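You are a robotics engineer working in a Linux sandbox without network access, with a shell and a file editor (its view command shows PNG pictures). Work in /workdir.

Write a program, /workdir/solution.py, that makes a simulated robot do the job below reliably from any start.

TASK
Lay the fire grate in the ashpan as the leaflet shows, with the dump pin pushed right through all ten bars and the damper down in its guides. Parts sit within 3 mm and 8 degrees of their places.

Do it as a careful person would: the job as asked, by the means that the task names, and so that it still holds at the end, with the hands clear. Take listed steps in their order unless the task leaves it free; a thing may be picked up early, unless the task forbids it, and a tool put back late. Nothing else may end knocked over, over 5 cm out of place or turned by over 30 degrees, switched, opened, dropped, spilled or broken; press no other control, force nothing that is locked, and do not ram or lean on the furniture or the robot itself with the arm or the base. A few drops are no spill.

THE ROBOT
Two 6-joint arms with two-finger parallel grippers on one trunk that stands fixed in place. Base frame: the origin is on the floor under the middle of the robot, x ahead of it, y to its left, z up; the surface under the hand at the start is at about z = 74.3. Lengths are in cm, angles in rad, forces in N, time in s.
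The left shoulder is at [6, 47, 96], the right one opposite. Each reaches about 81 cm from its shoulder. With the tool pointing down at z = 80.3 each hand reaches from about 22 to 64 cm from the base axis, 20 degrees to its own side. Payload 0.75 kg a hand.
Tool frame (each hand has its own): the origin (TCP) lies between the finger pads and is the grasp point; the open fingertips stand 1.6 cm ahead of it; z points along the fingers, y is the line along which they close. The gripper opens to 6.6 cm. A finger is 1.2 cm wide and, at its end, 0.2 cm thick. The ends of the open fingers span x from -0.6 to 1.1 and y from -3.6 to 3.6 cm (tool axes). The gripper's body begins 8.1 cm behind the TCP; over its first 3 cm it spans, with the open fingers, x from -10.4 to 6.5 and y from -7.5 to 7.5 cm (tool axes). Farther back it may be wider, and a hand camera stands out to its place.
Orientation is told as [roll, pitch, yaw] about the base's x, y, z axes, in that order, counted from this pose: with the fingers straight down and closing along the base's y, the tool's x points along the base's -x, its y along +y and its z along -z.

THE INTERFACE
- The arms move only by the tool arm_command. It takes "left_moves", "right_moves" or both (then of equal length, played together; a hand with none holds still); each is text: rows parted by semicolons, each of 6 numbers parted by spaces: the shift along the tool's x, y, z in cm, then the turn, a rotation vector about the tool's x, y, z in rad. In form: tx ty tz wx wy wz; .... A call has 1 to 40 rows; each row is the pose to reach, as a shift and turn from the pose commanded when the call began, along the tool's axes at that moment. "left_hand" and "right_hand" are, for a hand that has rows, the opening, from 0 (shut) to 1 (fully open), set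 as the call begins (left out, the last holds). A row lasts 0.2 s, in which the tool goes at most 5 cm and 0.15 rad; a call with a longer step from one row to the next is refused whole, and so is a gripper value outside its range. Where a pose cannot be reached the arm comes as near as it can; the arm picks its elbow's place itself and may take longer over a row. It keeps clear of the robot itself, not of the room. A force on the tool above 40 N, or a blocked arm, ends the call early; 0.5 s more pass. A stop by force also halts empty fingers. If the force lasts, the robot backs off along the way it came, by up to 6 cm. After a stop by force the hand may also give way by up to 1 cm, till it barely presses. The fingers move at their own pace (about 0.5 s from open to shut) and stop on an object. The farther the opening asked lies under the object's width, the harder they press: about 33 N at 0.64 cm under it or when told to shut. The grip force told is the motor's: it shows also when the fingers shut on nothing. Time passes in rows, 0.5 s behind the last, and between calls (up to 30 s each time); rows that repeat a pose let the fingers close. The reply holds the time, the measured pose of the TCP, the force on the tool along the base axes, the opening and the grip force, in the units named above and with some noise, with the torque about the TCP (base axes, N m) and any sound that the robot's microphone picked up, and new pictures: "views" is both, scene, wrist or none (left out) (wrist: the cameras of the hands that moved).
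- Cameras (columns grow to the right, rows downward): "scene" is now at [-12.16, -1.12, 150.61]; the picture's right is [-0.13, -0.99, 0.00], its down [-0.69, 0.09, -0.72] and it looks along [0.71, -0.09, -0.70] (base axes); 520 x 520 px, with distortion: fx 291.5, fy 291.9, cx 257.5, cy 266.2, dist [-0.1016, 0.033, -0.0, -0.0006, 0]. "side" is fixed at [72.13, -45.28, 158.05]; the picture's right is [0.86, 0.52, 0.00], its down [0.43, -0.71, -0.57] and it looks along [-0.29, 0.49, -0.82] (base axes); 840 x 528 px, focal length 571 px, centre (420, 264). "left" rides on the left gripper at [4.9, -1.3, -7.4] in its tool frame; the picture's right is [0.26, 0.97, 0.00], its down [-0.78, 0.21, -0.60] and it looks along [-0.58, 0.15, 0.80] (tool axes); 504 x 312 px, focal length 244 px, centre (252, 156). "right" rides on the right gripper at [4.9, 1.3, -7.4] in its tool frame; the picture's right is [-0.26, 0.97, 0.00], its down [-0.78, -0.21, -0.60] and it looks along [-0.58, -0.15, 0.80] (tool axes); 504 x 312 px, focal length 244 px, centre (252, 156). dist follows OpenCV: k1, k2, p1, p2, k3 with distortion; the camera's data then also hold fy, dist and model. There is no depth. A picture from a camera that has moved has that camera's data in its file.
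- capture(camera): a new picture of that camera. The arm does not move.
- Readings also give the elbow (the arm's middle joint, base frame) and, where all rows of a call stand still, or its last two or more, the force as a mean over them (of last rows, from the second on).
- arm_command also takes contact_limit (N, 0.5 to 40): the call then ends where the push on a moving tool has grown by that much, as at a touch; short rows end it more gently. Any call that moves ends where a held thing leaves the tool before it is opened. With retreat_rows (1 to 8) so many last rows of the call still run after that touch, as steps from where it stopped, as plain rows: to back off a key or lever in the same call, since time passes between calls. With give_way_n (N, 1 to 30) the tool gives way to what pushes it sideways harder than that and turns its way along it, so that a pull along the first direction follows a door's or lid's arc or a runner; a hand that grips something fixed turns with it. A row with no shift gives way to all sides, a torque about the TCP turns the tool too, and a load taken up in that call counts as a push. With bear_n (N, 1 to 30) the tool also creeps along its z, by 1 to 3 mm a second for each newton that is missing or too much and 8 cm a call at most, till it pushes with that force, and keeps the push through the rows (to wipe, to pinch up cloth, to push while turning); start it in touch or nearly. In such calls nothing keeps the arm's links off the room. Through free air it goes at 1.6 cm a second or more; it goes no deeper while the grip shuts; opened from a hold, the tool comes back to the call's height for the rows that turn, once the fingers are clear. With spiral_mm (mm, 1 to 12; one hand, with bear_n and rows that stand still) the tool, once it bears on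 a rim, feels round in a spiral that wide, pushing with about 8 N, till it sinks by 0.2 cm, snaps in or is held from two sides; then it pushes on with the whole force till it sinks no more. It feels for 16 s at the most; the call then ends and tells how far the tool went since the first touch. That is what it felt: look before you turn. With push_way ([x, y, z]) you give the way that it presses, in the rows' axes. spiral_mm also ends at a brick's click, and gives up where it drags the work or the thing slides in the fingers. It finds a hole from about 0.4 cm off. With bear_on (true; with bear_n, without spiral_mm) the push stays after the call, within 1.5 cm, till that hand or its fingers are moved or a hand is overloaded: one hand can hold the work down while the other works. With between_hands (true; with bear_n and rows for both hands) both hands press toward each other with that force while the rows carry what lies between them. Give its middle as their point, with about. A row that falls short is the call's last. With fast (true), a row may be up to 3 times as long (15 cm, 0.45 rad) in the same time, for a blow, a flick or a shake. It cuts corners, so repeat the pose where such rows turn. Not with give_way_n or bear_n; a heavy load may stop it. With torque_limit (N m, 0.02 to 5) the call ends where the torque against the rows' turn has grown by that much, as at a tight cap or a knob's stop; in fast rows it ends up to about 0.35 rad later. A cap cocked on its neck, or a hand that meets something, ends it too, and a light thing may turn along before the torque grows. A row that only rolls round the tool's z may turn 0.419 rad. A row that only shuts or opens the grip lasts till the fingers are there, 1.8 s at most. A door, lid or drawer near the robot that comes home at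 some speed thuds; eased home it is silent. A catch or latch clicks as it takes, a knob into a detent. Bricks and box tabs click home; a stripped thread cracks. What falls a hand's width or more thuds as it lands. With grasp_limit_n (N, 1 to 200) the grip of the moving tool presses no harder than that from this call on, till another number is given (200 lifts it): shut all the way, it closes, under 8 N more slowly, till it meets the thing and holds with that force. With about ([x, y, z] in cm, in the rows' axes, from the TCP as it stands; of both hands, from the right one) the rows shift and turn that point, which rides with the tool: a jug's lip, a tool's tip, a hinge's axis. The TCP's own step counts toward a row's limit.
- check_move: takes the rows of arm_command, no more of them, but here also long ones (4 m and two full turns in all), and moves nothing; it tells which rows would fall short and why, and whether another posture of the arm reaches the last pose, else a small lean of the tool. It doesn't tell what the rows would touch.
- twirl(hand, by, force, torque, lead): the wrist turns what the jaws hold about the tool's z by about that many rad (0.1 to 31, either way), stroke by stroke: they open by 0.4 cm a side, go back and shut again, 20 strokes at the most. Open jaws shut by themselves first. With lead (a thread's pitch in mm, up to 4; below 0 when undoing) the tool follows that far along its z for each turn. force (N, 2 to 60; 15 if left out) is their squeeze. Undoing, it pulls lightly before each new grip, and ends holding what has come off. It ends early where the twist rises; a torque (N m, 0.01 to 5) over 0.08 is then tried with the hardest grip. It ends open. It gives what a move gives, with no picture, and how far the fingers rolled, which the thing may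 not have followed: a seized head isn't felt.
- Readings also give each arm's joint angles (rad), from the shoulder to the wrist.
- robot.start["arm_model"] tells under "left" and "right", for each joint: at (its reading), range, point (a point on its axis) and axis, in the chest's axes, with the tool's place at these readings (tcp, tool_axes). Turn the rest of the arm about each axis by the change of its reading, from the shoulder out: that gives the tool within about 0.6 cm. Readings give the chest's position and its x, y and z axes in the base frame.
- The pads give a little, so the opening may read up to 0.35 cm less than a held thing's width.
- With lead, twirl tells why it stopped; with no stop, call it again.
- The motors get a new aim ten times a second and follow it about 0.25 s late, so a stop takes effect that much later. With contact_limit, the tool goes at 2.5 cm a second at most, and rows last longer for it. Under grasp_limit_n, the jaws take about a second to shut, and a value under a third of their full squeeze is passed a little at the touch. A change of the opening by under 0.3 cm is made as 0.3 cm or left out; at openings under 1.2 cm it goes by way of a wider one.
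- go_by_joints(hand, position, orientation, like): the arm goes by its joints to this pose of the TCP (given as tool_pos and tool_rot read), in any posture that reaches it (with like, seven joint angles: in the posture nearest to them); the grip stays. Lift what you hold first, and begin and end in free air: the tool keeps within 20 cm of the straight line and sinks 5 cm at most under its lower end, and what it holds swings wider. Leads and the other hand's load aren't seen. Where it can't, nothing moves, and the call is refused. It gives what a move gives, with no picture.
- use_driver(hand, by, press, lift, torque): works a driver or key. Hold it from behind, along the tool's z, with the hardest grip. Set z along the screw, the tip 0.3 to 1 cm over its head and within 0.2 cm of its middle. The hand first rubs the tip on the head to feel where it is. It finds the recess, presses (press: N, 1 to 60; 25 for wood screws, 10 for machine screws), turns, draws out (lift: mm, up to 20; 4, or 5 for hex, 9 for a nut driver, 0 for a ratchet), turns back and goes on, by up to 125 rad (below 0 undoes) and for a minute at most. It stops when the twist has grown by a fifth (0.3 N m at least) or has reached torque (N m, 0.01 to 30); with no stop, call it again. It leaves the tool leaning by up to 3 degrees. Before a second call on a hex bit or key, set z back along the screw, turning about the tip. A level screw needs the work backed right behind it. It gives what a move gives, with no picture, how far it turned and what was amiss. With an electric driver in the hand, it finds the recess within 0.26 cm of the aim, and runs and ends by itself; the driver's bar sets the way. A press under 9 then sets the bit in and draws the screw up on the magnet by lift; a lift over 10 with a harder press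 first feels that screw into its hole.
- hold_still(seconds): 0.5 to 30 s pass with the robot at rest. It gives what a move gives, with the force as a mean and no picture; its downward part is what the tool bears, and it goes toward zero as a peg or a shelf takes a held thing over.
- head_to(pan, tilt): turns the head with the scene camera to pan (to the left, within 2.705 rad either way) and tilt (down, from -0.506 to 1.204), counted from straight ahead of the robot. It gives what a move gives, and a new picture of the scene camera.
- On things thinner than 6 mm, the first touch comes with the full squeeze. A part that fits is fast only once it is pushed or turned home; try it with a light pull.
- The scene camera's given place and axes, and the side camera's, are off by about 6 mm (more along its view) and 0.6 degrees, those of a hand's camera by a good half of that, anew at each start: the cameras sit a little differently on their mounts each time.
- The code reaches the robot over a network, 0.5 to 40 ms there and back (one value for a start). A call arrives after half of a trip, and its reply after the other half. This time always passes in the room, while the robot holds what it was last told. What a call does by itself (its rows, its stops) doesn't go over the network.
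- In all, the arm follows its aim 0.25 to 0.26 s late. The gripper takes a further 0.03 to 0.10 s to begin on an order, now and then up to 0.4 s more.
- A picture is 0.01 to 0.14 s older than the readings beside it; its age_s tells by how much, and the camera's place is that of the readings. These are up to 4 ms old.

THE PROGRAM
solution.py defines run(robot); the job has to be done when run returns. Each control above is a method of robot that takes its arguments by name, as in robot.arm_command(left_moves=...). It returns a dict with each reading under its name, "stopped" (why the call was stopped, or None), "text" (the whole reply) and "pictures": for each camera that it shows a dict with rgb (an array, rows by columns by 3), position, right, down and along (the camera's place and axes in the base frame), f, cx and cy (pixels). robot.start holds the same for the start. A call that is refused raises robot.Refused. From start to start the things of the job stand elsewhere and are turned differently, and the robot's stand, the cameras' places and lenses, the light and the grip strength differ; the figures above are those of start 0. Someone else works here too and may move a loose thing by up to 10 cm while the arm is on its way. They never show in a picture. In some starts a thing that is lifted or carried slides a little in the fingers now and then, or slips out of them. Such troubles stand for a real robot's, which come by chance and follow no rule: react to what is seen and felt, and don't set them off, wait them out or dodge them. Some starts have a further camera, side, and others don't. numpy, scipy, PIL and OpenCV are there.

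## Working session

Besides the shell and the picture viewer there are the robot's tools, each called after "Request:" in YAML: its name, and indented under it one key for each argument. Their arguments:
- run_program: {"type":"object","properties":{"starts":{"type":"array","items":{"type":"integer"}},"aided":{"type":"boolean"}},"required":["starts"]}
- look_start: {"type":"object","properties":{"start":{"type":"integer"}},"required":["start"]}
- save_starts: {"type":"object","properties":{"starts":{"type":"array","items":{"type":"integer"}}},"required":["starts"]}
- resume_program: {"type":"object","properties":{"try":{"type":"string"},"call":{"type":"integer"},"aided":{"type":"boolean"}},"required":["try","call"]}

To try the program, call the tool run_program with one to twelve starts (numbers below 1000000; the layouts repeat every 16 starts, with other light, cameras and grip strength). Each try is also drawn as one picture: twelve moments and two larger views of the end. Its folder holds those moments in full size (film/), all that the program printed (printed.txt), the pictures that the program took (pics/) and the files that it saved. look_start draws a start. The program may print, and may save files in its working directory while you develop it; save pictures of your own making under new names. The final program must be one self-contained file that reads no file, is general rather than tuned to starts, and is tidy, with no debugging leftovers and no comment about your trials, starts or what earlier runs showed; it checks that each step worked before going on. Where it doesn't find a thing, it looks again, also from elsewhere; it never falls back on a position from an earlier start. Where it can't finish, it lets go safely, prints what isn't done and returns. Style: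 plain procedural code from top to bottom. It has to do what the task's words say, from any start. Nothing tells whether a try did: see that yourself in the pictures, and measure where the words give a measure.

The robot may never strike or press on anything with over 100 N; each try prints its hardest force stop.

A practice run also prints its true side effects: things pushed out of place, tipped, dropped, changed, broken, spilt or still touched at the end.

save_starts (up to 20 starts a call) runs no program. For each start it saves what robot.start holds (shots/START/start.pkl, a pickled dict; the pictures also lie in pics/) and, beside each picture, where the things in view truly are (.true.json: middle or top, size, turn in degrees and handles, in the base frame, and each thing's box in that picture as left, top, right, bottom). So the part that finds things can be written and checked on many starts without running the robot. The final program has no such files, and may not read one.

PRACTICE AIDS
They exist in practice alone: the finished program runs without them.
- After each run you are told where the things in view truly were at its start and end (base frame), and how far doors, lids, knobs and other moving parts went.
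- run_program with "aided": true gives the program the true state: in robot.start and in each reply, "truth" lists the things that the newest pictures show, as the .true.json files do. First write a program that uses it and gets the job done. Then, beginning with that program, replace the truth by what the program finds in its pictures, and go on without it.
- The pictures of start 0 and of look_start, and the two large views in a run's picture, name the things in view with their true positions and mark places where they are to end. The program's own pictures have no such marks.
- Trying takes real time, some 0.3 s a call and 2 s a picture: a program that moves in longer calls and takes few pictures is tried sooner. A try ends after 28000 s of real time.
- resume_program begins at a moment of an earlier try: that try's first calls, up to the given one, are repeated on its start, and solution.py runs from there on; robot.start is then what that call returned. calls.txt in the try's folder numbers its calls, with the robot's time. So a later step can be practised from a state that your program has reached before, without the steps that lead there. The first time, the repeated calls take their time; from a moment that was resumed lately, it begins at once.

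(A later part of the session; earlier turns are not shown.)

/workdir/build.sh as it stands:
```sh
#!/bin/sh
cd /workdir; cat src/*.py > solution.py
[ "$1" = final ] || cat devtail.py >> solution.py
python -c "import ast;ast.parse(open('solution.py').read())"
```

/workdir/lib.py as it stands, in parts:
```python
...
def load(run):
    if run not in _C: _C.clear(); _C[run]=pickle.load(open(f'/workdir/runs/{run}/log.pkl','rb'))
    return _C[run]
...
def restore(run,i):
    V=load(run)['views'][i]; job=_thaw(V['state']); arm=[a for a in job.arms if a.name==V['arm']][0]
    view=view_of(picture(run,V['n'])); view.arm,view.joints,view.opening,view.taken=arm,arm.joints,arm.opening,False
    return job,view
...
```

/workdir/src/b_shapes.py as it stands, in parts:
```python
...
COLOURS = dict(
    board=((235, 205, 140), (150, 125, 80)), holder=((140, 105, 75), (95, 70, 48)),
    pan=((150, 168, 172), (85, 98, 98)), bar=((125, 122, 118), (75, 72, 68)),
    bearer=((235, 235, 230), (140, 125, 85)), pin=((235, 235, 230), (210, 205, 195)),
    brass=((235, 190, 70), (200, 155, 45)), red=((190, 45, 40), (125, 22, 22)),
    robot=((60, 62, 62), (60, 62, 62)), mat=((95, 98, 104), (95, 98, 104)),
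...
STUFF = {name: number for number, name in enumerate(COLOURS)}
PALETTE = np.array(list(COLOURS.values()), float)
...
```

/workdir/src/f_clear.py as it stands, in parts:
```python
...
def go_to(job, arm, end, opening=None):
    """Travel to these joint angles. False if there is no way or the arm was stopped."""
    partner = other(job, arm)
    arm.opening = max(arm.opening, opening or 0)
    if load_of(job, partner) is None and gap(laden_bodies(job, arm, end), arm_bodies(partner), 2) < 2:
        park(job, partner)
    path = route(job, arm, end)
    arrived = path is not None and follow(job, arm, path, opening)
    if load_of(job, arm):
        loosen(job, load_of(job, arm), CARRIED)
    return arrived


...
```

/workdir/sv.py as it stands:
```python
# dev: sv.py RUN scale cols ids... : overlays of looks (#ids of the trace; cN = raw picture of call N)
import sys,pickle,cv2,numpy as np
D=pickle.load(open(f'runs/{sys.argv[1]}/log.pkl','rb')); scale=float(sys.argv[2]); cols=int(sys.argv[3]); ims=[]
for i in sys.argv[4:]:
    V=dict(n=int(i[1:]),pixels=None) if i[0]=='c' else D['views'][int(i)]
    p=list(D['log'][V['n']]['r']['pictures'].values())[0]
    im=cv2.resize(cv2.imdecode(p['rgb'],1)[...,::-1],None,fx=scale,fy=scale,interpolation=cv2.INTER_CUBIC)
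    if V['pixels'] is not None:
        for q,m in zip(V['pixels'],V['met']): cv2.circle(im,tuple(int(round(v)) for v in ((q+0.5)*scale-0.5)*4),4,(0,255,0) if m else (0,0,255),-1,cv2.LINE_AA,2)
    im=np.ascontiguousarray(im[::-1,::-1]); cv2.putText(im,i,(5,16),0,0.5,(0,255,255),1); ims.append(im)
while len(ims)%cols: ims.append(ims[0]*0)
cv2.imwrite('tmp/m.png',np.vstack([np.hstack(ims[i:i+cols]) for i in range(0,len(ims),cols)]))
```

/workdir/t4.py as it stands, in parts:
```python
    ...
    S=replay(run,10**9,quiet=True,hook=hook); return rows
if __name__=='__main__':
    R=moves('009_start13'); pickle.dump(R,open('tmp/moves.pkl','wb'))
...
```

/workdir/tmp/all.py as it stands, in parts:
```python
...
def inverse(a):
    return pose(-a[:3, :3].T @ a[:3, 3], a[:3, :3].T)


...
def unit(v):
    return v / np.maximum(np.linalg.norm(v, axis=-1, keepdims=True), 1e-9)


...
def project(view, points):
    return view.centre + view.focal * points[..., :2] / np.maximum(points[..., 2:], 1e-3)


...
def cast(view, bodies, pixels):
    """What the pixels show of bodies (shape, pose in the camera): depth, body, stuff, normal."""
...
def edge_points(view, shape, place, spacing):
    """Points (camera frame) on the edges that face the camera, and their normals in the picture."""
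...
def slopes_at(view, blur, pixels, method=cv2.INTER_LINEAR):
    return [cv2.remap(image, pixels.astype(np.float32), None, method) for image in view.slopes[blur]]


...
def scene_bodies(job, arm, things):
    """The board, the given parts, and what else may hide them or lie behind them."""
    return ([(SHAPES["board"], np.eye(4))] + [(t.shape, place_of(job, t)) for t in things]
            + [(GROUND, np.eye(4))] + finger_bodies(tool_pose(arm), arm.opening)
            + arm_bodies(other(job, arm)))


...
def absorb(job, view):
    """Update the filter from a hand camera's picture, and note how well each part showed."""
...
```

```bash
cd /workdir && grep -n "" runs/012_start13/trace.txt | sed -n '45,200p' | cut -d: -f2- | cut -c1-210
```

```text
35 MARK bearer 1 lifted cpu 8
36 l post_watcher/travel/go_to 18 tip [-1.86 13.3  16.14] miss [-0.43 -0.27 -0.12] [ 9 -3  9  1 -4 -1] o 6.6 t 79.7 
37 r lower_in/travel/go_to 12 tip [ 4.43 -1.55 10.71] miss [-0.13 -0.15 -0.25] [ -1  -3  13   3  -3 -14] o 4.04 t 83.2 
39 l lower_in/holding/spot LOOK 38 #23  [-0.01 -0.01 -0.01] 0:91/246 1:86/83 2:93/116 5:100/25 6:100/28 8:100/28
39       held bearer 1 at [ 4.16   0.142  9.386  0.008  0.004 -0.013] change [-0.021  0.    -0.04   0.     0.01  -0.001] truth-est [ 0.04 -0.04 -0.09]
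39 r lower_in/holding/spot LOOK 39 #24  [0.03 0.01 0.  ] 0:78/111 1:78/353 2:72/40 3:88/35 4:100/36
39       held bearer 1 at [ 4.176  0.155  9.344  0.013  0.002 -0.011] change [ 0.031  0.004  0.04  -0.004 -0.001  0.   ] truth-est [ 0.02 -0.05 -0.04]
40 r lower_in/steer/glide 4 tip [ 4.3  -1.92  8.69] miss [-0.01  0.24  0.09] [  3   8 -17   0   7   5] o 4.04 t 85.4 
41 r lower_in/steer/settle 1 tip [ 4.19 -1.74  8.7 ] miss [0.1  0.04 0.02] [-4 -1  1  8 -6 -2] o 4.04 t 86.5 
42 r lower_in/steer/settle 1 tip [ 4.22 -1.62  8.34] miss [ 0.03 -0.01  0.38] [ 1 -2 -8 -3 10  0] o 4.04 t 87.9 
43 r lower_in/steer/settle 1 tip [ 4.2  -1.74  8.83] miss [ 0.07  0.1  -0.07] [ 0  0  3  1 -9 -1] o 4.04 t 89.0 
44 r lower_in/steer/settle 1 tip [ 4.28 -1.67  8.79] miss [-0.01  0.03 -0.  ] [ 0  0  0  1 -1 -3] o 4.04 t 90.2 
46 l lower_in/holding/spot LOOK 45 #25  [0.01 0.01 0.01] 0:89/250 1:81/81 2:93/115 5:100/22 6:100/21 8:96/28
46       held bearer 1 at [ 3.991 -0.     7.384 -0.003 -0.004 -0.003] change [ 0.001  0.    -0.     0.     0.    -0.   ] truth-est [0.01 0.   0.02]
46 r lower_in/holding/spot LOOK 46 #26  [-0.01 -0.   -0.01] 0:93/170 1:80/352 2:65/79 4:100/34
46       held bearer 1 at [ 3.978 -0.006  7.379 -0.003 -0.003 -0.004] change [ 0.    -0.002 -0.006 -0.     0.001  0.   ] truth-est [0.02 0.01 0.02]
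47 r lower_in/steer/glide 7 tip [ 4.29 -1.7   5.62] miss [0.   0.02 0.  ] [ 1  3 -6 -1  5  4] o 4.04 t 93.0 
49 l lower_in/holding/spot LOOK 48 #27  [0.   0.   0.01] 0:87/235 1:90/65 2:93/116 8:96/28
49       held bearer 1 at [ 3.994 -0.033  4.234 -0.    -0.     0.004] change [-0.004  0.002  0.     0.     0.001  0.001] truth-est [ 0.01  0.03 -0.03]
49 r lower_in/holding/spot LOOK 49 #28  [-0.    0.   -0.01] 0:89/119 1:59/357
49       held bearer 1 at [ 3.993 -0.02   4.234 -0.    -0.001  0.003] change [-0.002  0.011 -0.005  0.    -0.001  0.001] truth-est [ 0.01  0.02 -0.03]
50 r do_part/lower_in/let_go open 4.79 -> 4.76 force 0.0
51 r lower_in/let_go/glide 5 tip [ 3.36 -1.58  8.77] miss [-0.28 -0.16 -0.45] [ 0  1 10  5  2  1] o 4.76 t 97.6 
53 l do_part/lower_in/spot LOOK 52 #29  [0.   0.   0.01] 0:87/248 1:91/89 2:95/119 8:100/28
53 r do_part/lower_in/spot LOOK 53 #30  [ 0.01 -0.01 -0.  ] 0:89/216 1:68/334 2:73/76 4:97/36
53 MARK bearer 1 True cpu 11
55 r do_part/park/go_to 25 tip [-19.48 -39.78  25.31] miss [-0.    0.03 -0.25] [ 1  7  3  0 -3 -2] o 4.76 t 105.3 
57 l grasp/travel/go_to 22 tip [11.03 13.55  5.44] miss [-0.05 -0.04 -0.02] [ -1   1  -4  12   5 -11] o 4.72 t 111.9 
58 l do_part/grasp/spot LOOK 58 #31  [ 0.02  0.01 -0.01] 2:72/374
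59 l do_part/grasp/glide 4 tip [11.66 13.45  3.98] miss [0.13 0.07 0.07] [  0  -2   4 -12  -7  15] o 4.72 t 113.9 
60 l do_part/grasp/spot LOOK 60 #32  [0.01 0.   0.  ] 0:82/39 2:64/350
61 l do_part/grasp/glide 3 tip [12.55 13.55  2.77] miss [-0.06 -0.03  0.06] [ 2 -4  7 -6 -5  1] o 4.72 t 115.7 
62 l do_part/grasp open 0 -> 4.08 force 28.9
63 l do_part/lift/glide 7 tip [12.48 13.82  6.23] miss [ 0.3  -0.26  0.78] [  1  -6 -12  -1   2  -2] o 4.04 t 119.6 
64 l lift/holding/spot LOOK 64 #33  [-0.   -0.    0.02] 2:74/365
64       held bearer 2 at [12.376 13.826  4.623  0.006 -0.107  0.004] change [ 0.089 -0.01   0.58   0.004 -0.118 -0.001] truth-est [-0.08 -0.03 -0.02]
64 MARK bearer 2 lifted cpu 12
65 r post_watcher/travel/go_to 20 tip [ -1.92 -12.74  16.53] miss [-0.03 -0.04  0.17] [-4 -3  2 10  3 -8] o 6.6 t 126.0 
66 l lower_in/travel/go_to 13 tip [-3.6  -0.23 11.12] miss [-0.17  0.22 -0.45] [ 1  4  5  1  5 -5] o 4.04 t 129.7 
68 r lower_in/holding/spot LOOK 67 #34  [ 0.01 -0.02  0.02] 0:88/242 1:74/105 2:66/57 10:95/20 11:100/21
68       held bearer 2 at [-3.815 -0.263  9.448 -0.014 -0.012  0.002] change [-0.016 -0.     0.065  0.    -0.002  0.   ] truth-est [ 0.02 -0.04  0.05]
68 l lower_in/holding/spot LOOK 68 #35  [ 0.02 -0.03 -0.02] 0:91/196 1:85/76 2:82/405 8:97/38 9:100/36 10:100/27 11:100/27
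68       held bearer 2 at [-3.841 -0.299  9.492 -0.012 -0.008  0.004] change [ 0.019 -0.007 -0.081 -0.003  0.005 -0.001] truth-est [ 0.04 -0.    0.01]
69 l lower_in/steer/glide 5 tip [-3.73  0.02  8.89] miss [-0.03 -0.01  0.08] [-1 -6  8  2 -8  3] o 4.04 t 132.3 
71 r lower_in/holding/spot LOOK 70 #36  [ 0.   -0.    0.01] 0:89/236 1:72/106 2:66/57 10:95/20 11:100/21
71       held bearer 2 at [-4.01   0.022  7.291  0.006 -0.001 -0.002] change [ 0.002  0.001 -0.002  0.     0.     0.001] truth-est [0.01 0.08 0.01]
71 l lower_in/holding/spot LOOK 71 #37  [-0.01  0.01 -0.01] 0:89/275 1:80/102 2:76/436 4:96/28 8:95/21 9:100/34 10:100/35 11:100/31
71       held bearer 2 at [-4.018  0.035  7.283  0.007 -0.003 -0.001] change [-0.005  0.003  0.003 -0.    -0.002 -0.001] truth-est [0.02 0.06 0.02]
72 l lower_in/steer/glide 7 tip [-3.81  0.06  5.75] miss [ 0.06 -0.06  0.07] [ 0  2 -6 -1  3 -1] o 4.04 t 135.3 
74 r lower_in/holding/spot LOOK 73 #38  [-0.  0.  0.] 0:85/218 1:72/107 2:58/39 10:100/20 11:100/23
74       held bearer 2 at [-4.076  0.059  4.157 -0.     0.002  0.001] change [-0.003  0.001  0.     0.     0.    -0.001] truth-est [ 0.08 -0.06  0.04]
74 l lower_in/holding/spot LOOK 74 #39  [-0.   -0.01  0.02] 0:85/468 1:70/110 2:73/322 9:100/23 10:100/31 11:100/23
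74       held bearer 2 at [-4.072  0.033  4.176 -0.003  0.001  0.003] change [-0.006 -0.012  0.001  0.001 -0.001 -0.003] truth-est [ 0.07 -0.03  0.02]
75 l do_part/lower_in/let_go open 4.79 -> 4.84 force 0.1
76 l lower_in/let_go/glide 5 tip [-4.97 -0.15  8.73] miss [-0.04  0.2  -0.26] [ 0 -1 12 -6 -6  1] o 4.84 t 139.4 
78 r do_part/lower_in/spot LOOK 77 #40  [0. 0. 0.] 0:82/234 1:72/108 2:71/76 10:100/24 11:100/27
78 l do_part/lower_in/spot LOOK 78 #41  [0.02 0.   0.01] 0:81/391 1:73/135 2:76/278 3:96/32 4:97/44 8:96/27 9:98/55 10:100/46 11:100/34
78 MARK bearer 2 True cpu 15
80 l do_part/park/go_to 25 tip [-19.57  39.84  25.11] miss [ 0.24 -0.05 -0.15] [-3 12 -4  2 -5 -4] o 4.84 t 148.9 
80 MARK bar 3 lifted cpu 18
80 MARK bar 3 False cpu 18
80 MARK end cpu 18
```

```bash
cd /workdir && python - <<'E'
s=open('src/f_clear.py').read()
s=s.replace("    arm.opening = max(arm.opening, opening or 0)\n","    arm.opening = opening or arm.opening\n")
open('src/f_clear.py','w').write(s)
E
./build.sh
```

```text
(no output)
```

Request:
run_program:
  starts: [10,13]
  aided: true

```text
start 10: the program ran to its end; ended at 205 s after 116 calls; force stops 0; side effects: grate bar6 is still touched; picture: runs/013_start10/film.png
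truly, at the start (base frame, cm): notched bearer middle [58.5, 8.5, 77.4], turned -90.0 degrees; notched bearer middle [58.5, -18.5, 77.4], turned -90.0 degrees; fire bar middle [46.0, 7.8, 76.7], turned -90.0 degrees; fire bar middle [46.0, 10.7, 76.7], turned -90.0 degrees; fire bar middle [46.0, 13.6, 76.7], turned -90.0 degrees; fire bar middle [46.0, 16.5, 76.7], turned -90.0 degrees; fire bar middle [46.0, 19.4, 76.7], turned -90.0 degrees; fire bar middle [46.0, -17.8, 76.7], turned -90.0 degrees; fire bar middle [46.0, -20.7, 76.7], turned -90.0 degrees; fire bar middle [46.0, -23.6, 76.7], turned -90.0 degrees; fire bar middle [46.0, -26.5, 76.7], turned -90.0 degrees; fire bar middle [46.0, -29.4, 76.7], turned -90.0 degrees; damper middle [33.4, -20.0, 77.7], turned -90.0 degrees; dump pin middle [33.4, 8.5, 77.2], turned 0.0 degrees; ashpan middle [45.6, -5.0, 79.0], turned -90.0 degrees; grate kit board middle [46.0, -5.0, 75.9], turned -90.0 degrees
truly, at the end (base frame, cm): notched bearer middle [42.0, -5.0, 79.6], turned -90.0 degrees; notched bearer middle [50.0, -5.0, 79.6], turned -90.0 degrees; fire bar middle [46.0, 7.8, 76.7], turned -90.0 degrees; fire bar middle [46.0, 10.7, 76.7], turned -90.0 degrees; fire bar middle [46.0, 13.6, 76.7], turned -90.0 degrees; fire bar middle [46.0, 16.5, 76.7], turned -90.0 degrees; fire bar middle [46.0, 19.4, 76.7], turned -90.0 degrees; fire bar middle [45.9, -5.8, 81.3], turned 90.0 degrees; fire bar middle [46.0, -7.4, 84.6], turned -92.0 degrees; fire bar middle [46.0, -23.6, 76.7], turned -90.0 degrees; fire bar middle [46.0, -26.5, 76.7], turned -90.0 degrees; fire bar middle [46.0, -29.4, 76.7], turned -90.0 degrees; damper middle [33.4, -20.0, 77.6], turned -90.0 degrees; dump pin middle [33.4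, 8.5, 77.2], turned 0.0 degrees; ashpan middle [45.6, -5.0, 79.0], turned -90.0 degrees; grate kit board middle [46.0, -5.0, 75.9], turned -90.0 degrees
right 5
left 5
bearer 1 True 0.3 [ 0.026  0.032  0.001  0.001 -0.002 -0.002]
bearer 2 True 0.9 [-0.024  0.024  0.022  0.    -0.002 -0.001]
bar 3 True 1.9 [-0.032  0.     0.029 -0.001 -0.038 -3.141]
bar 4 False 1.5 [ 0.222  2.49  -3.934  0.002  3.126 -0.023]

start 13: the program ran to its end; ended at 193 s after 109 calls; force stops 0; side effects: none; picture: runs/013_start13/film.png
truly, at the start (base frame, cm): notched bearer middle [58.5, 13.5, 77.4], turned -90.0 degrees; notched bearer middle [58.5, -13.5, 77.4], turned -90.0 degrees; fire bar middle [46.0, 12.8, 76.7], turned -90.0 degrees; fire bar middle [46.0, 15.7, 76.7], turned -90.0 degrees; fire bar middle [46.0, 18.6, 76.7], turned -90.0 degrees; fire bar middle [46.0, 21.5, 76.7], turned -90.0 degrees; fire bar middle [46.0, 24.4, 76.7], turned -90.0 degrees; fire bar middle [46.0, -12.8, 76.7], turned -90.0 degrees; fire bar middle [46.0, -15.7, 76.7], turned -90.0 degrees; fire bar middle [46.0, -18.6, 76.7], turned -90.0 degrees; fire bar middle [46.0, -21.5, 76.7], turned -90.0 degrees; fire bar middle [46.0, -24.4, 76.7], turned -90.0 degrees; damper middle [33.4, -15.0, 77.7], turned -90.0 degrees; dump pin middle [33.4, 13.5, 77.2], turned 0.0 degrees; ashpan middle [45.6, 0.0, 79.0], turned -90.0 degrees; grate kit board middle [46.0, 0.0, 75.9], turned -90.0 degrees
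truly, at the end (base frame, cm): notched bearer middle [42.0, 0.0, 79.6], turned -90.0 degrees; notched bearer middle [50.0, 0.0, 79.6], turned -90.0 degrees; fire bar middle [46.0, 12.8, 76.7], turned -90.0 degrees; fire bar middle [46.0, 15.7, 76.7], turned -90.0 degrees; fire bar middle [46.0, 18.6, 76.7], turned -90.0 degrees; fire bar middle [46.0, 21.5, 76.7], turned -90.0 degrees; fire bar middle [46.0, 24.4, 76.7], turned -90.0 degrees; fire bar middle [45.9, -0.8, 81.3], turned -90.0 degrees; fire bar middle [46.0, -15.8, 76.7], turned -90.0 degrees; fire bar middle [46.0, -18.6, 76.7], turned -90.0 degrees; fire bar middle [46.0, -21.5, 76.7], turned -90.0 degrees; fire bar middle [46.0, -24.4, 76.7], turned -90.0 degrees; damper middle [33.4, -15.0, 77.6], turned -90.0 degrees; dump pin middle [33.4, 13.5, 77.2], turned 0.0 degrees; ashpan middle [45.6, 0.0, 79.0], turned -90.0 degrees; grate kit board middle [46.0, 0.0, 75.9], turned -90.0 degrees
right 5
left 5
bearer 1 True 0.9 [ 0.029  0.01   0.017  0.001 -0.002 -0.002]
bearer 2 True 0.5 [-0.036  0.048  0.023 -0.002 -0.003 -0.002]
bar 3 True 2.0 [-0.036 -0.006  0.006 -0.004 -0.003 -0.001]
bar 4 False 1.9 [ 1.188  2.49  -3.837  0.     2.962 -0.   ]
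```

```bash
cd /workdir && sed -n '/bearer 2 True/,$p' runs/013_start13/trace.txt | cut -c1-190; echo; tail -12 runs/013_start10/trace.txt | cut -c1-190
```

```text
74 MARK bearer 2 True cpu 15
76 l do_part/park/go_to 25 tip [-19.33  39.84  25.14] miss [ 0.02 -0.04 -0.18] [ 4  0  6 -3 -8  2] o 4.84 t 143.1 
78 r grasp/travel/go_to 21 tip [ -2.21 -12.96   4.2 ] miss [0.16 0.16 0.01] [ 1  2 -2 -7 -8 16] o 2.32 t 149.5 
79 r do_part/grasp/spot LOOK 79 #42  [-0.01  0.02 -0.05] 0:78/79 2:69/113 3:61/73 4:90/72 5:98/74 6:100/78 7:100/47
80 r do_part/grasp/glide 4 tip [ -1.45 -12.71   2.75] miss [-0.03 -0.1  -0.  ] [ -2  -2   2   6   0 -11] o 2.32 t 151.5 
81 r do_part/grasp/spot LOOK 81 #43  [-0.  0.  0.] 0:60/92 2:62/85 3:75/89 4:91/80 5:96/84 6:100/53
82 r do_part/grasp/glide 3 tip [ -1.03 -12.74   1.52] miss [ 0.02 -0.09 -0.1 ] [ 0  1  3 -7 -2  6] o 2.32 t 153.3 
83 r do_part/grasp open 0 -> 0.84 force 28.2
84 r do_part/lift/glide 7 tip [ -1.11 -12.91   4.87] miss [0.22 0.17 0.64] [ -1 -11  -3   1  -1  -4] o 0.84 t 157.2 
85 r lift/holding/spot LOOK 85 #44  [-0.01  0.02 -0.04] 0:70/75 !1:31/51 2:72/61 3:71/78 4:86/53 5:100/73 6:100/75 7:100/55
85       held bar 3 at [ -0.196 -12.878   4.497  -0.001   0.001   0.007] change [-0.049  0.015  0.003 -0.007 -0.011 -0.001] truth-est [ 0.1  -0.02  0.1 ]
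85 MARK bar 3 lifted cpu 18
86 l post_watcher/travel/go_to 20 tip [-2.51 13.16 15.72] miss [-0.12 -0.03  0.13] [ 0 -4  4  6  1 -6] o 6.6 t 162.8 
87 r lower_in/travel/go_to 12 tip [-0.97 -0.8   9.52] miss [ 0.05 -0.04 -0.18] [ 0  5 -4 -3  3  1] o 0.84 t 166.3 
89 l lower_in/holding/spot LOOK 88 #45  [0.   0.02 0.03] 0:88/199 1:93/92 2:54/71 3:69/62 13:95/24
89       held bar 3 at [-0.039 -0.802  9.174  0.002  0.002 -0.001] change [-0.004 -0.004  0.013  0.002  0.001  0.001] truth-est [0.04 0.   0.03]
89 r lower_in/holding/spot LOOK 89 #46  [-0.01  0.01  0.  ] 0:81/199 1:58/148 2:61/97 3:59/67 4:100/59 5:100/44 6:100/29
89       held bar 3 at [-0.037 -0.799  9.173  0.006  0.002 -0.003] change [-0.006 -0.004  0.004 -0.003  0.     0.003] truth-est [ 0.04 -0.    0.03]
90 r lower_in/steer/glide 4 tip [-0.85 -0.72  8.16] miss [-0.1  -0.1  -0.15] [ 0  1  3  1  2 -3] o 0.84 t 168.6 
92 l lower_in/holding/spot LOOK 91 #47  [ 0. -0.  0.] 0:89/211 1:91/86 2:48/68 3:67/68 13:91/24
92       held bar 3 at [ 0.095 -0.725  7.836  0.003 -0.002 -0.003] change [-0.005 -0.001 -0.012  0.002  0.001 -0.   ] truth-est [0.01 0.02 0.06]
92 r lower_in/holding/spot LOOK 92 #48  [ 0.02 -0.    0.  ] 0:83/187 1:50/119 2:69/146 3:54/68 4:96/53 5:100/38 6:100/25
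92       held bar 3 at [ 0.107 -0.741  7.834  0.005 -0.002 -0.006] change [ 0.01  -0.011  0.004 -0.001  0.001  0.004] truth-est [-0.01  0.04  0.07]
93 r lower_in/steer/glide 4 tip [-0.96 -0.81  6.31] miss [ 0.01 -0.    0.05] [ 1  2 -5 -5  6  2] o 0.84 t 171.1 
95 l lower_in/holding/spot LOOK 94 #49  [-0. -0.  0.] 0:88/198 1:84/92 2:54/66 3:76/63 13:91/23
95       held bar 3 at [-0.03  -0.814  5.979  0.001  0.006  0.001] change [ 0.005  0.001 -0.008  0.002  0.003 -0.001] truth-est [0.03 0.01 0.02]
95 r lower_in/holding/spot LOOK 95 #50  [-0.01  0.01 -0.01] 0:87/160 !1:37/40 2:65/271 3:60/70 4:100/38 5:100/34 6:85/20
95       held bar 3 at [-0.033 -0.804  5.976  0.002  0.005 -0.001] change [-0.004 -0.002 -0.004 -0.001 -0.001  0.002] truth-est [0.03 0.   0.02]
96 r do_part/lower_in/let_go open 1.59 -> 1.64 force 0.0
97 r lower_in/let_go/glide 5 tip [-1.82 -0.85  9.06] miss [-0.15  0.04  0.01] [ 0 -4  5  9 -3 -2] o 1.64 t 176.2 
99 l do_part/lower_in/spot LOOK 98 #51  [ 0. -0.  0.] 0:89/224 1:83/92 2:58/72 3:83/73 13:86/23
99 r do_part/lower_in/spot LOOK 99 #52  [ 0.02 -0.01  0.01] 0:86/223 1:49/102 2:70/170 3:68/47 4:96/60 5:97/46 6:100/31
99 MARK bar 3 True cpu 21
100 r grasp/travel/go_to 12 tip [  1.49 -15.84   4.49] miss [ 0.02  0.11 -0.14] [  2  11 -16  -1  11   8] o 2.32 t 182.5 
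101 r do_part/grasp/spot LOOK 101 #53  [ 0.    0.02 -0.04] 0:86/53 4:94/75 5:96/59 6:96/61 7:57/76
102 r do_part/grasp/glide 4 tip [  1.24 -15.53   2.97] miss [-0.   -0.19 -0.17] [-2  1  5 -2 -3 -4] o 2.32 t 184.5 
103 r do_part/grasp/settle 1 tip [  1.22 -15.8    2.46] miss [0.05 0.09 0.31] [-1 -5 -1  4  1 -5] o 2.32 t 185.6 
104 r do_part/grasp/spot LOOK 104 #54  [ 0.01  0.01 -0.01] 0:86/23 4:95/47 5:98/63 6:100/70 7:100/70
105 r do_part/grasp/glide 3 tip [  1.06 -15.62   1.61] miss [-0.08 -0.1  -0.2 ] [  0  -4  14  -2 -12  -3] o 2.32 t 187.4 
106 r do_part/grasp/settle 1 tip [  0.94 -15.71   1.35] miss [0.03 0.01 0.07] [ 0 -1 -1  0  1 -3] o 2.32 t 188.6 
107 r do_part/grasp open 0 -> 0.8 force 29.2
108 EVENT arm_command stopped in row 9 (right hand): the held thing left the tool; the commanded pose is now the measured one None
108 r do_part/lift/glide 7 tip [  1.05 -15.87   5.13] miss [-0.12  0.15  0.21] [ 3 -6  5  1 -2  6] o 0.0 t 192.9 ('STOP', [])
108 MARK bar 4 lifted cpu 24
108 MARK bar 4 False cpu 24
108 MARK end cpu 24

112 MARK bar 4 lifted cpu 25
113 r lower_in/travel/go_to 9 tip [-0.1  -2.41  9.22] miss [ 0.03 -0.07 -0.27] [-1  2  5  0 -6 -5] o 0.86 t 204.6 
115 l lower_in/holding/spot LOOK 114 #56  [ 0. -0.  0.] 0:80/186 1:85/84 2:52/53 3:86/72 !4:17/63
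115       held bar 4 at [-0.091 -2.412  9.263  0.001 -0.001 -0.005] change [0. 0. 0. 0. 0. 0.] truth-est [ 0.09  0.01 -0.16]
115 r lower_in/holding/spot LOOK 115 #57  [0.02 0.   0.01] 0:91/204 1:61/147 2:70/84 3:68/45 4:65/84 5:98/65 6:100/46 7:100/22
115       held bar 4 at [-0.01  -2.411  8.997 -0.01  -0.06  -0.022] change [-0.046  0.007  0.28   0.01  -0.058  0.019] truth-est [0.01 0.01 0.1 ]
115 l lower_in/holding/spot LOOK 114 #58  [-0. -0.  0.] 0:72/213 1:83/77 2:47/55 3:87/72 !4:36/52
115       held bar 4 at [-0.011 -2.411  8.997 -0.01  -0.06  -0.022] change [0. 0. 0. 0. 0. 0.] truth-est [0.01 0.01 0.1 ]
115 r lower_in/holding/spot LOOK 115 #59  [ 0. -0. -0.] 0:91/204 1:61/147 2:63/99 3:68/45 !4:35/85 5:98/65 6:100/46 7:100/23
115       held bar 4 at [-0.01  -2.413  8.997 -0.009 -0.06  -0.022] change [0. 0. 0. 0. 0. 0.] truth-est [0.01 0.01 0.1 ]
115 MARK bar 4 False cpu 27
115 MARK end cpu 27
```

```bash
cd /workdir && tail -22 runs/013_start10/trace.txt | head -11 | cut -c1-190; python sv.py 013_start10 1.6 2 55 56 57 58
```

```text
104 r grasp/travel/go_to 35 tip [  0.11 -15.78   4.53] miss [-0.13  0.03 -0.12] [ 2  3 -1 -1  4 -3] o 2.26 t 192.7 
105 r do_part/grasp/spot LOOK 105 #53  [-0.01  0.03 -0.01] 0:84/73 4:97/42 5:92/69 6:100/71 7:100/88
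106 r do_part/grasp/glide 4 tip [ -0.09 -15.8    2.76] miss [0.08 0.08 0.05] [  0  -4   6   1 -12   2] o 2.26 t 194.7 
107 r do_part/grasp/spot LOOK 107 #54  [ 0.01 -0.   -0.02] 0:100/26 4:54/97 5:95/72 6:100/76 7:100/69
108 r do_part/grasp/glide 3 tip [  0.14 -15.6    1.58] miss [-0.16 -0.11 -0.17] [ 0  2  3 -1  2  5] o 2.26 t 196.5 
109 r do_part/grasp/settle 1 tip [ -0.   -15.67   1.36] miss [-0.04 -0.05  0.08] [ 0 -1 -2 -1  6  6] o 2.26 t 197.6 
110 r do_part/grasp open 0 -> 0.86 force 29.8
111 r do_part/lift/glide 7 tip [ -0.18 -15.66   4.92] miss [ 0.17 -0.02  0.43] [-1 -8 -3 -3  4  0] o 0.86 t 201.5 
112 r lift/holding/spot LOOK 112 #55  [ 0.03 -0.01 -0.02] 0:75/109 1:62/56 4:54/93 5:85/56 6:100/70 7:100/94
112       held bar 4 at [ -0.133 -15.673   4.94    0.025   0.045   0.023] change [-0.023 -0.007 -0.229 -0.025  0.037 -0.019] truth-est [ 0.03 -0.03 -0.14]
112 MARK bar 4 lifted cpu 25
```

View /workdir/tmp/m.png

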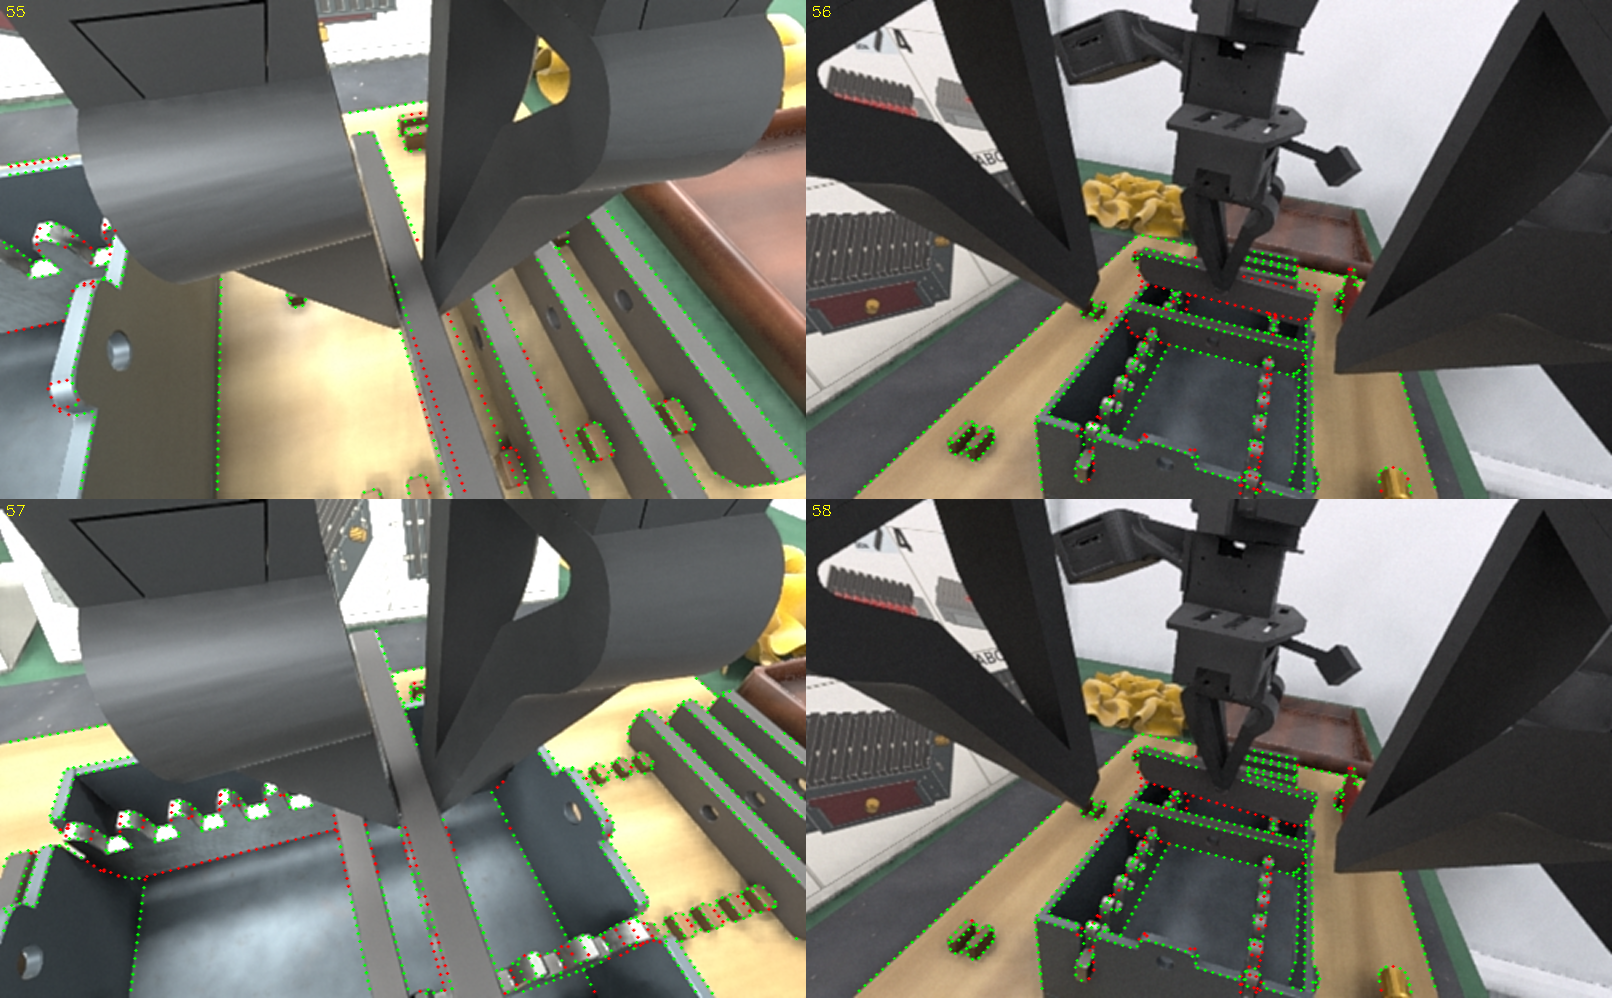

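```bash
cd /workdir && cat > t5.py <<'E'
from lib import *
import collections
names=list(COLOURS)
def gather(run,ids=None):
    D=load(run); out=[]
    for i in range(20,len(D['views'])-4):
        job,view=restore(run,i); absorb(job,view)
        if not view.taken: continue
        arm=view.arm; things=[t for t in job.things if not t.lost]; cam=view.camera
        bodies=[(s,inverse(cam)@p) for s,p in scene_bodies(job,arm,things)]
        found=[edge_points(view,*bodies[k],5.0) for k in range(len(things)+1)]
        owner=np.repeat(range(len(things)+1),[len(p) for p,_ in found]); pts,ac=(np.vstack(p) for p in zip(*found)); px=project(view,pts)
        pr=np.vstack([px+ac*s for s in(-0.05,0.05,-1.2,1.2,-3.5,3.5)]); depth,own,stuff,normal=cast(view,bodies,pr)
        up=(normal@cam[2,:3]).reshape(6,-1); depth,stuff,own=depth.reshape(6,-1),stuff.reshape(6,-1),own.reshape(6,-1); normal=normal.reshape(6,-1,3)
        hidden=(depth[:2].min(0)<pts[:,2]-0.08)|((stuff==STUFF['robot'])&(depth<pts[:,2]+1)).any(0)
        same=(stuff[0]==stuff[2])&(stuff[1]==stuff[3])&(np.abs(up[0]-up[2])<.1)&(np.abs(up[1]-up[3])<.1)
        real=(own[0]!=own[1])|(np.abs(normal[0]-normal[1]).max(1)>0.1)|(np.abs(depth[0]-depth[1])>0.2)
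        du,dv=slopes_at(view,0.7,px[:,None]+ac[:,None]*np.array([-1,-.5,0,.5,1])[:,None]); g=du*ac[:,None,:1]+dv*ac[:,None,1:]
        g=g[np.arange(len(g)),np.linalg.norm(g,axis=2).argmax(1)]
        col=cv2.remap(view.rgb,np.float32(px[:,None]+ac[:,None]*np.array([-2,2.])[:,None]),None,cv2.INTER_LINEAR)
        k=~hidden&same&real
        out.append(np.c_[stuff[0],up[0],stuff[1],up[1],g,col.reshape(-1,6),own[0]==own[1],np.full(len(g),i)][k])
    return np.vstack(out)
if __name__=='__main__':
    A=np.vstack([gather(r) for r in sys.argv[1:]]); np.save('tmp/edges.npy',A)
E
python t5.py 012_start10 012_start13 013_start10 013_start13; cat > t6.py <<'E'
from lib import *
names=list(COLOURS); A=np.load('tmp/edges.npy')
def cls(s,u): return (s*2+(u>0.6)).astype(int)
a,b=cls(A[:,0],A[:,1]),cls(A[:,2],A[:,3]); g=A[:,4:7].copy(); sw=a>b; g[sw]*=-1; lo,hi=np.minimum(a,b),np.maximum(a,b)
nm=lambda c: names[c//2]+('^' if c%2 else '|')
for c in np.unique(a):
    col=np.vstack([A[a==c,7:10],A[b==c,10:13]]); print(nm(c),len(col),np.median(col,0),np.percentile(col.mean(1),[15,85]).round())
for l,h in sorted(set(zip(lo,hi))):
    k=(lo==l)&(hi==h)
    if k.sum()<150: continue
    m=g[k].mean(0); r=g[k]@unit(m); 
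    P=lambda c: PALETTE[c//2,1-c%2]
    pc=2*(P(h)-P(l))/(P(h)+P(l)).mean(); rp=g[k]@unit(pc)
    print(f'{nm(l):9s}{nm(h):9s}{k.sum():6d} mean',m.round(2),'pos %.2f neg %.2f'%((r>0.08).mean(),(r<-0.08).mean()),'any %.2f'%(np.linalg.norm(g[k],axis=1)>0.1).mean(),'pred %.2f ok %.2f'%(np.linalg.norm(pc),(rp>0.08).mean()))
E
python t6.py
```

```text
board^ 18996 [187. 162. 123.] [102. 209.]
holder| 5361 [74. 56. 36.] [38. 79.]
holder^ 3389 [121. 100.  79.] [ 62. 137.]
pan| 19782 [54. 59. 58.] [36. 76.]
pan^ 20400 [106. 114. 116.] [ 67. 157.]
bar| 9666 [61. 56. 49.] [38. 84.]
bar^ 10621 [120. 119. 114.] [ 95. 155.]
bearer| 37211 [98. 90. 76.] [ 59. 124.]
bearer^ 14796 [202. 202. 193.] [138. 254.]
pin^ 34 [166.5 151.5 132.5] [ 93. 230.]
brass| 352 [156. 114.  46.] [ 78. 146.]
brass^ 719 [201. 168. 102.] [111. 228.]
red| 586 [85.5 35.  29. ] [31. 65.]
red^ 187 [147.  69.  51.] [ 63. 136.]
mat^ 5766 [100. 101. 100.] [ 82. 123.]
table^ 1670 [ 90. 115.  93.] [ 78. 118.]
unknown| 952 [94. 96. 80.] [ 51. 184.]
board^   holder|    2086 mean [-0.69 -0.68 -0.59] pos 0.99 neg 0.01 any 1.00 pred 1.63 ok 0.99
board^   holder^     826 mean [-0.34 -0.33 -0.25] pos 0.88 neg 0.11 any 0.97 pred 1.02 ok 0.88
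board^   pan|       1561 mean [-0.7  -0.58 -0.42] pos 0.96 neg 0.04 any 1.00 pred 1.32 ok 0.96
board^   pan^       2327 mean [-0.51 -0.35 -0.11] pos 0.97 neg 0.03 any 1.00 pred 0.55 ok 0.97
board^   bar|        945 mean [-0.79 -0.71 -0.54] pos 0.97 neg 0.03 any 1.00 pred 1.66 ok 0.97
board^   bar^       2137 mean [-0.28 -0.19 -0.03] pos 0.71 neg 0.23 any 1.00 pred 0.89 ok 0.71
board^   bearer|    3569 mean [-0.45 -0.41 -0.33] pos 0.95 neg 0.05 any 1.00 pred 0.88 ok 0.95
board^   bearer^     931 mean [0.12 0.21 0.33] pos 0.80 neg 0.15 any 1.00 pred 0.44 ok 0.83
board^   mat^       3233 mean [-0.8  -0.66 -0.41] pos 1.00 neg 0.00 any 1.00 pred 1.23 ok 1.00
board^   table^     1014 mean [-0.88 -0.61 -0.46] pos 1.00 neg 0.00 any 1.00 pred 1.28 ok 1.00
holder|  holder|     619 mean [0.12 0.1  0.08] pos 0.57 neg 0.42 any 0.98 pred 0.00 ok 0.00
holder|  holder^    1558 mean [0.53 0.49 0.47] pos 0.94 neg 0.06 any 1.00 pred 0.71 ok 0.94
holder|  bearer|     200 mean [0.24 0.25 0.18] pos 0.79 neg 0.20 any 0.99 pred 0.85 ok 0.79
holder^  bar|        391 mean [-0.55 -0.45 -0.36] pos 0.99 neg 0.01 any 1.00 pred 0.82 ok 0.99
holder^  bar^        160 mean [0.35 0.44 0.51] pos 0.96 neg 0.04 any 1.00 pred 0.43 ok 0.96
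holder^  bearer|     376 mean [-0.02 -0.01 -0.06] pos 0.57 neg 0.36 any 0.97 pred 0.20 ok 0.38
pan|     pan|       1498 mean [-0.05 -0.06 -0.06] pos 0.57 neg 0.42 any 0.98 pred 0.00 ok 0.00
pan|     pan^       9947 mean [0.49 0.52 0.53] pos 0.94 neg 0.06 any 0.99 pred 0.94 ok 0.94
pan|     bar|        349 mean [-0.04 -0.11 -0.16] pos 0.60 neg 0.39 any 1.00 pred 0.50 ok 0.60
pan|     bar^        193 mean [0.58 0.52 0.49] pos 0.91 neg 0.08 any 0.99 pred 0.47 ok 0.91
pan|     bearer|    3437 mean [0.4  0.36 0.31] pos 0.78 neg 0.20 any 0.98 pred 0.60 ok 0.78
pan|     bearer^    1299 mean [1.26 1.24 1.21] pos 1.00 neg 0.00 any 1.00 pred 1.48 ok 1.00
pan^     pan^       1396 mean [ 0.   -0.01 -0.01] pos 0.44 neg 0.44 any 0.91 pred 0.00 ok 0.00
pan^     bar|        769 mean [-0.58 -0.67 -0.74] pos 0.95 neg 0.04 any 0.99 pred 1.36 ok 0.95
pan^     bar^        457 mean [-0.06 -0.14 -0.18] pos 0.78 neg 0.16 any 0.96 pred 0.53 ok 0.78
pan^     bearer|    3228 mean [-0.07 -0.12 -0.18] pos 0.58 neg 0.39 any 0.97 pred 0.70 ok 0.58
pan^     bearer^     541 mean [0.8  0.77 0.75] pos 0.92 neg 0.08 any 1.00 pred 0.62 ok 0.92
bar|     bar^       6709 mean [0.63 0.66 0.69] pos 0.97 neg 0.02 any 1.00 pred 0.90 ok 0.97
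bar|     bearer|     219 mean [0.4  0.37 0.33] pos 0.79 neg 0.21 any 0.98 pred 0.91 ok 0.79
bar^     table^      236 mean [-0.54 -0.43 -0.52] pos 0.98 neg 0.00 any 1.00 pred 0.53 ok 1.00
bar^     unknown|    451 mean [-0.3  -0.38 -0.43] pos 0.68 neg 0.31 any 1.00 pred 0.09 ok 0.68
bearer|  bearer|    6709 mean [0.07 0.07 0.07] pos 0.54 neg 0.42 any 0.97 pred 0.00 ok 0.00
bearer|  bearer^   10679 mean [0.68 0.71 0.74] pos 0.97 neg 0.03 any 1.00 pred 1.17 ok 0.97
bearer|  mat^       1521 mean [-0.05  0.01  0.1 ] pos 0.57 neg 0.11 any 0.95 pred 0.52 ok 0.49
bearer|  table^      244 mean [0.03 0.15 0.17] pos 0.59 neg 0.32 any 0.94 pred 0.61 ok 0.39
bearer|  unknown|    189 mean [0.03 0.12 0.03] pos 0.55 neg 0.37 any 0.99 pred 0.34 ok 0.23
bearer^  mat^        866 mean [-0.7  -0.68 -0.64] pos 1.00 neg 0.00 any 1.00 pred 1.40 ok 1.00
bearer^  unknown|    173 mean [-0.45 -0.42 -0.49] pos 0.80 neg 0.20 any 1.00 pred 1.16 ok 0.80
brass|   brass^      156 mean [0.35 0.44 0.4 ] pos 0.86 neg 0.14 any 1.00 pred 0.37 ok 0.86
brass^   brass^      203 mean [0.03 0.01 0.02] pos 0.39 neg 0.54 any 0.99 pred 0.00 ok 0.00
```

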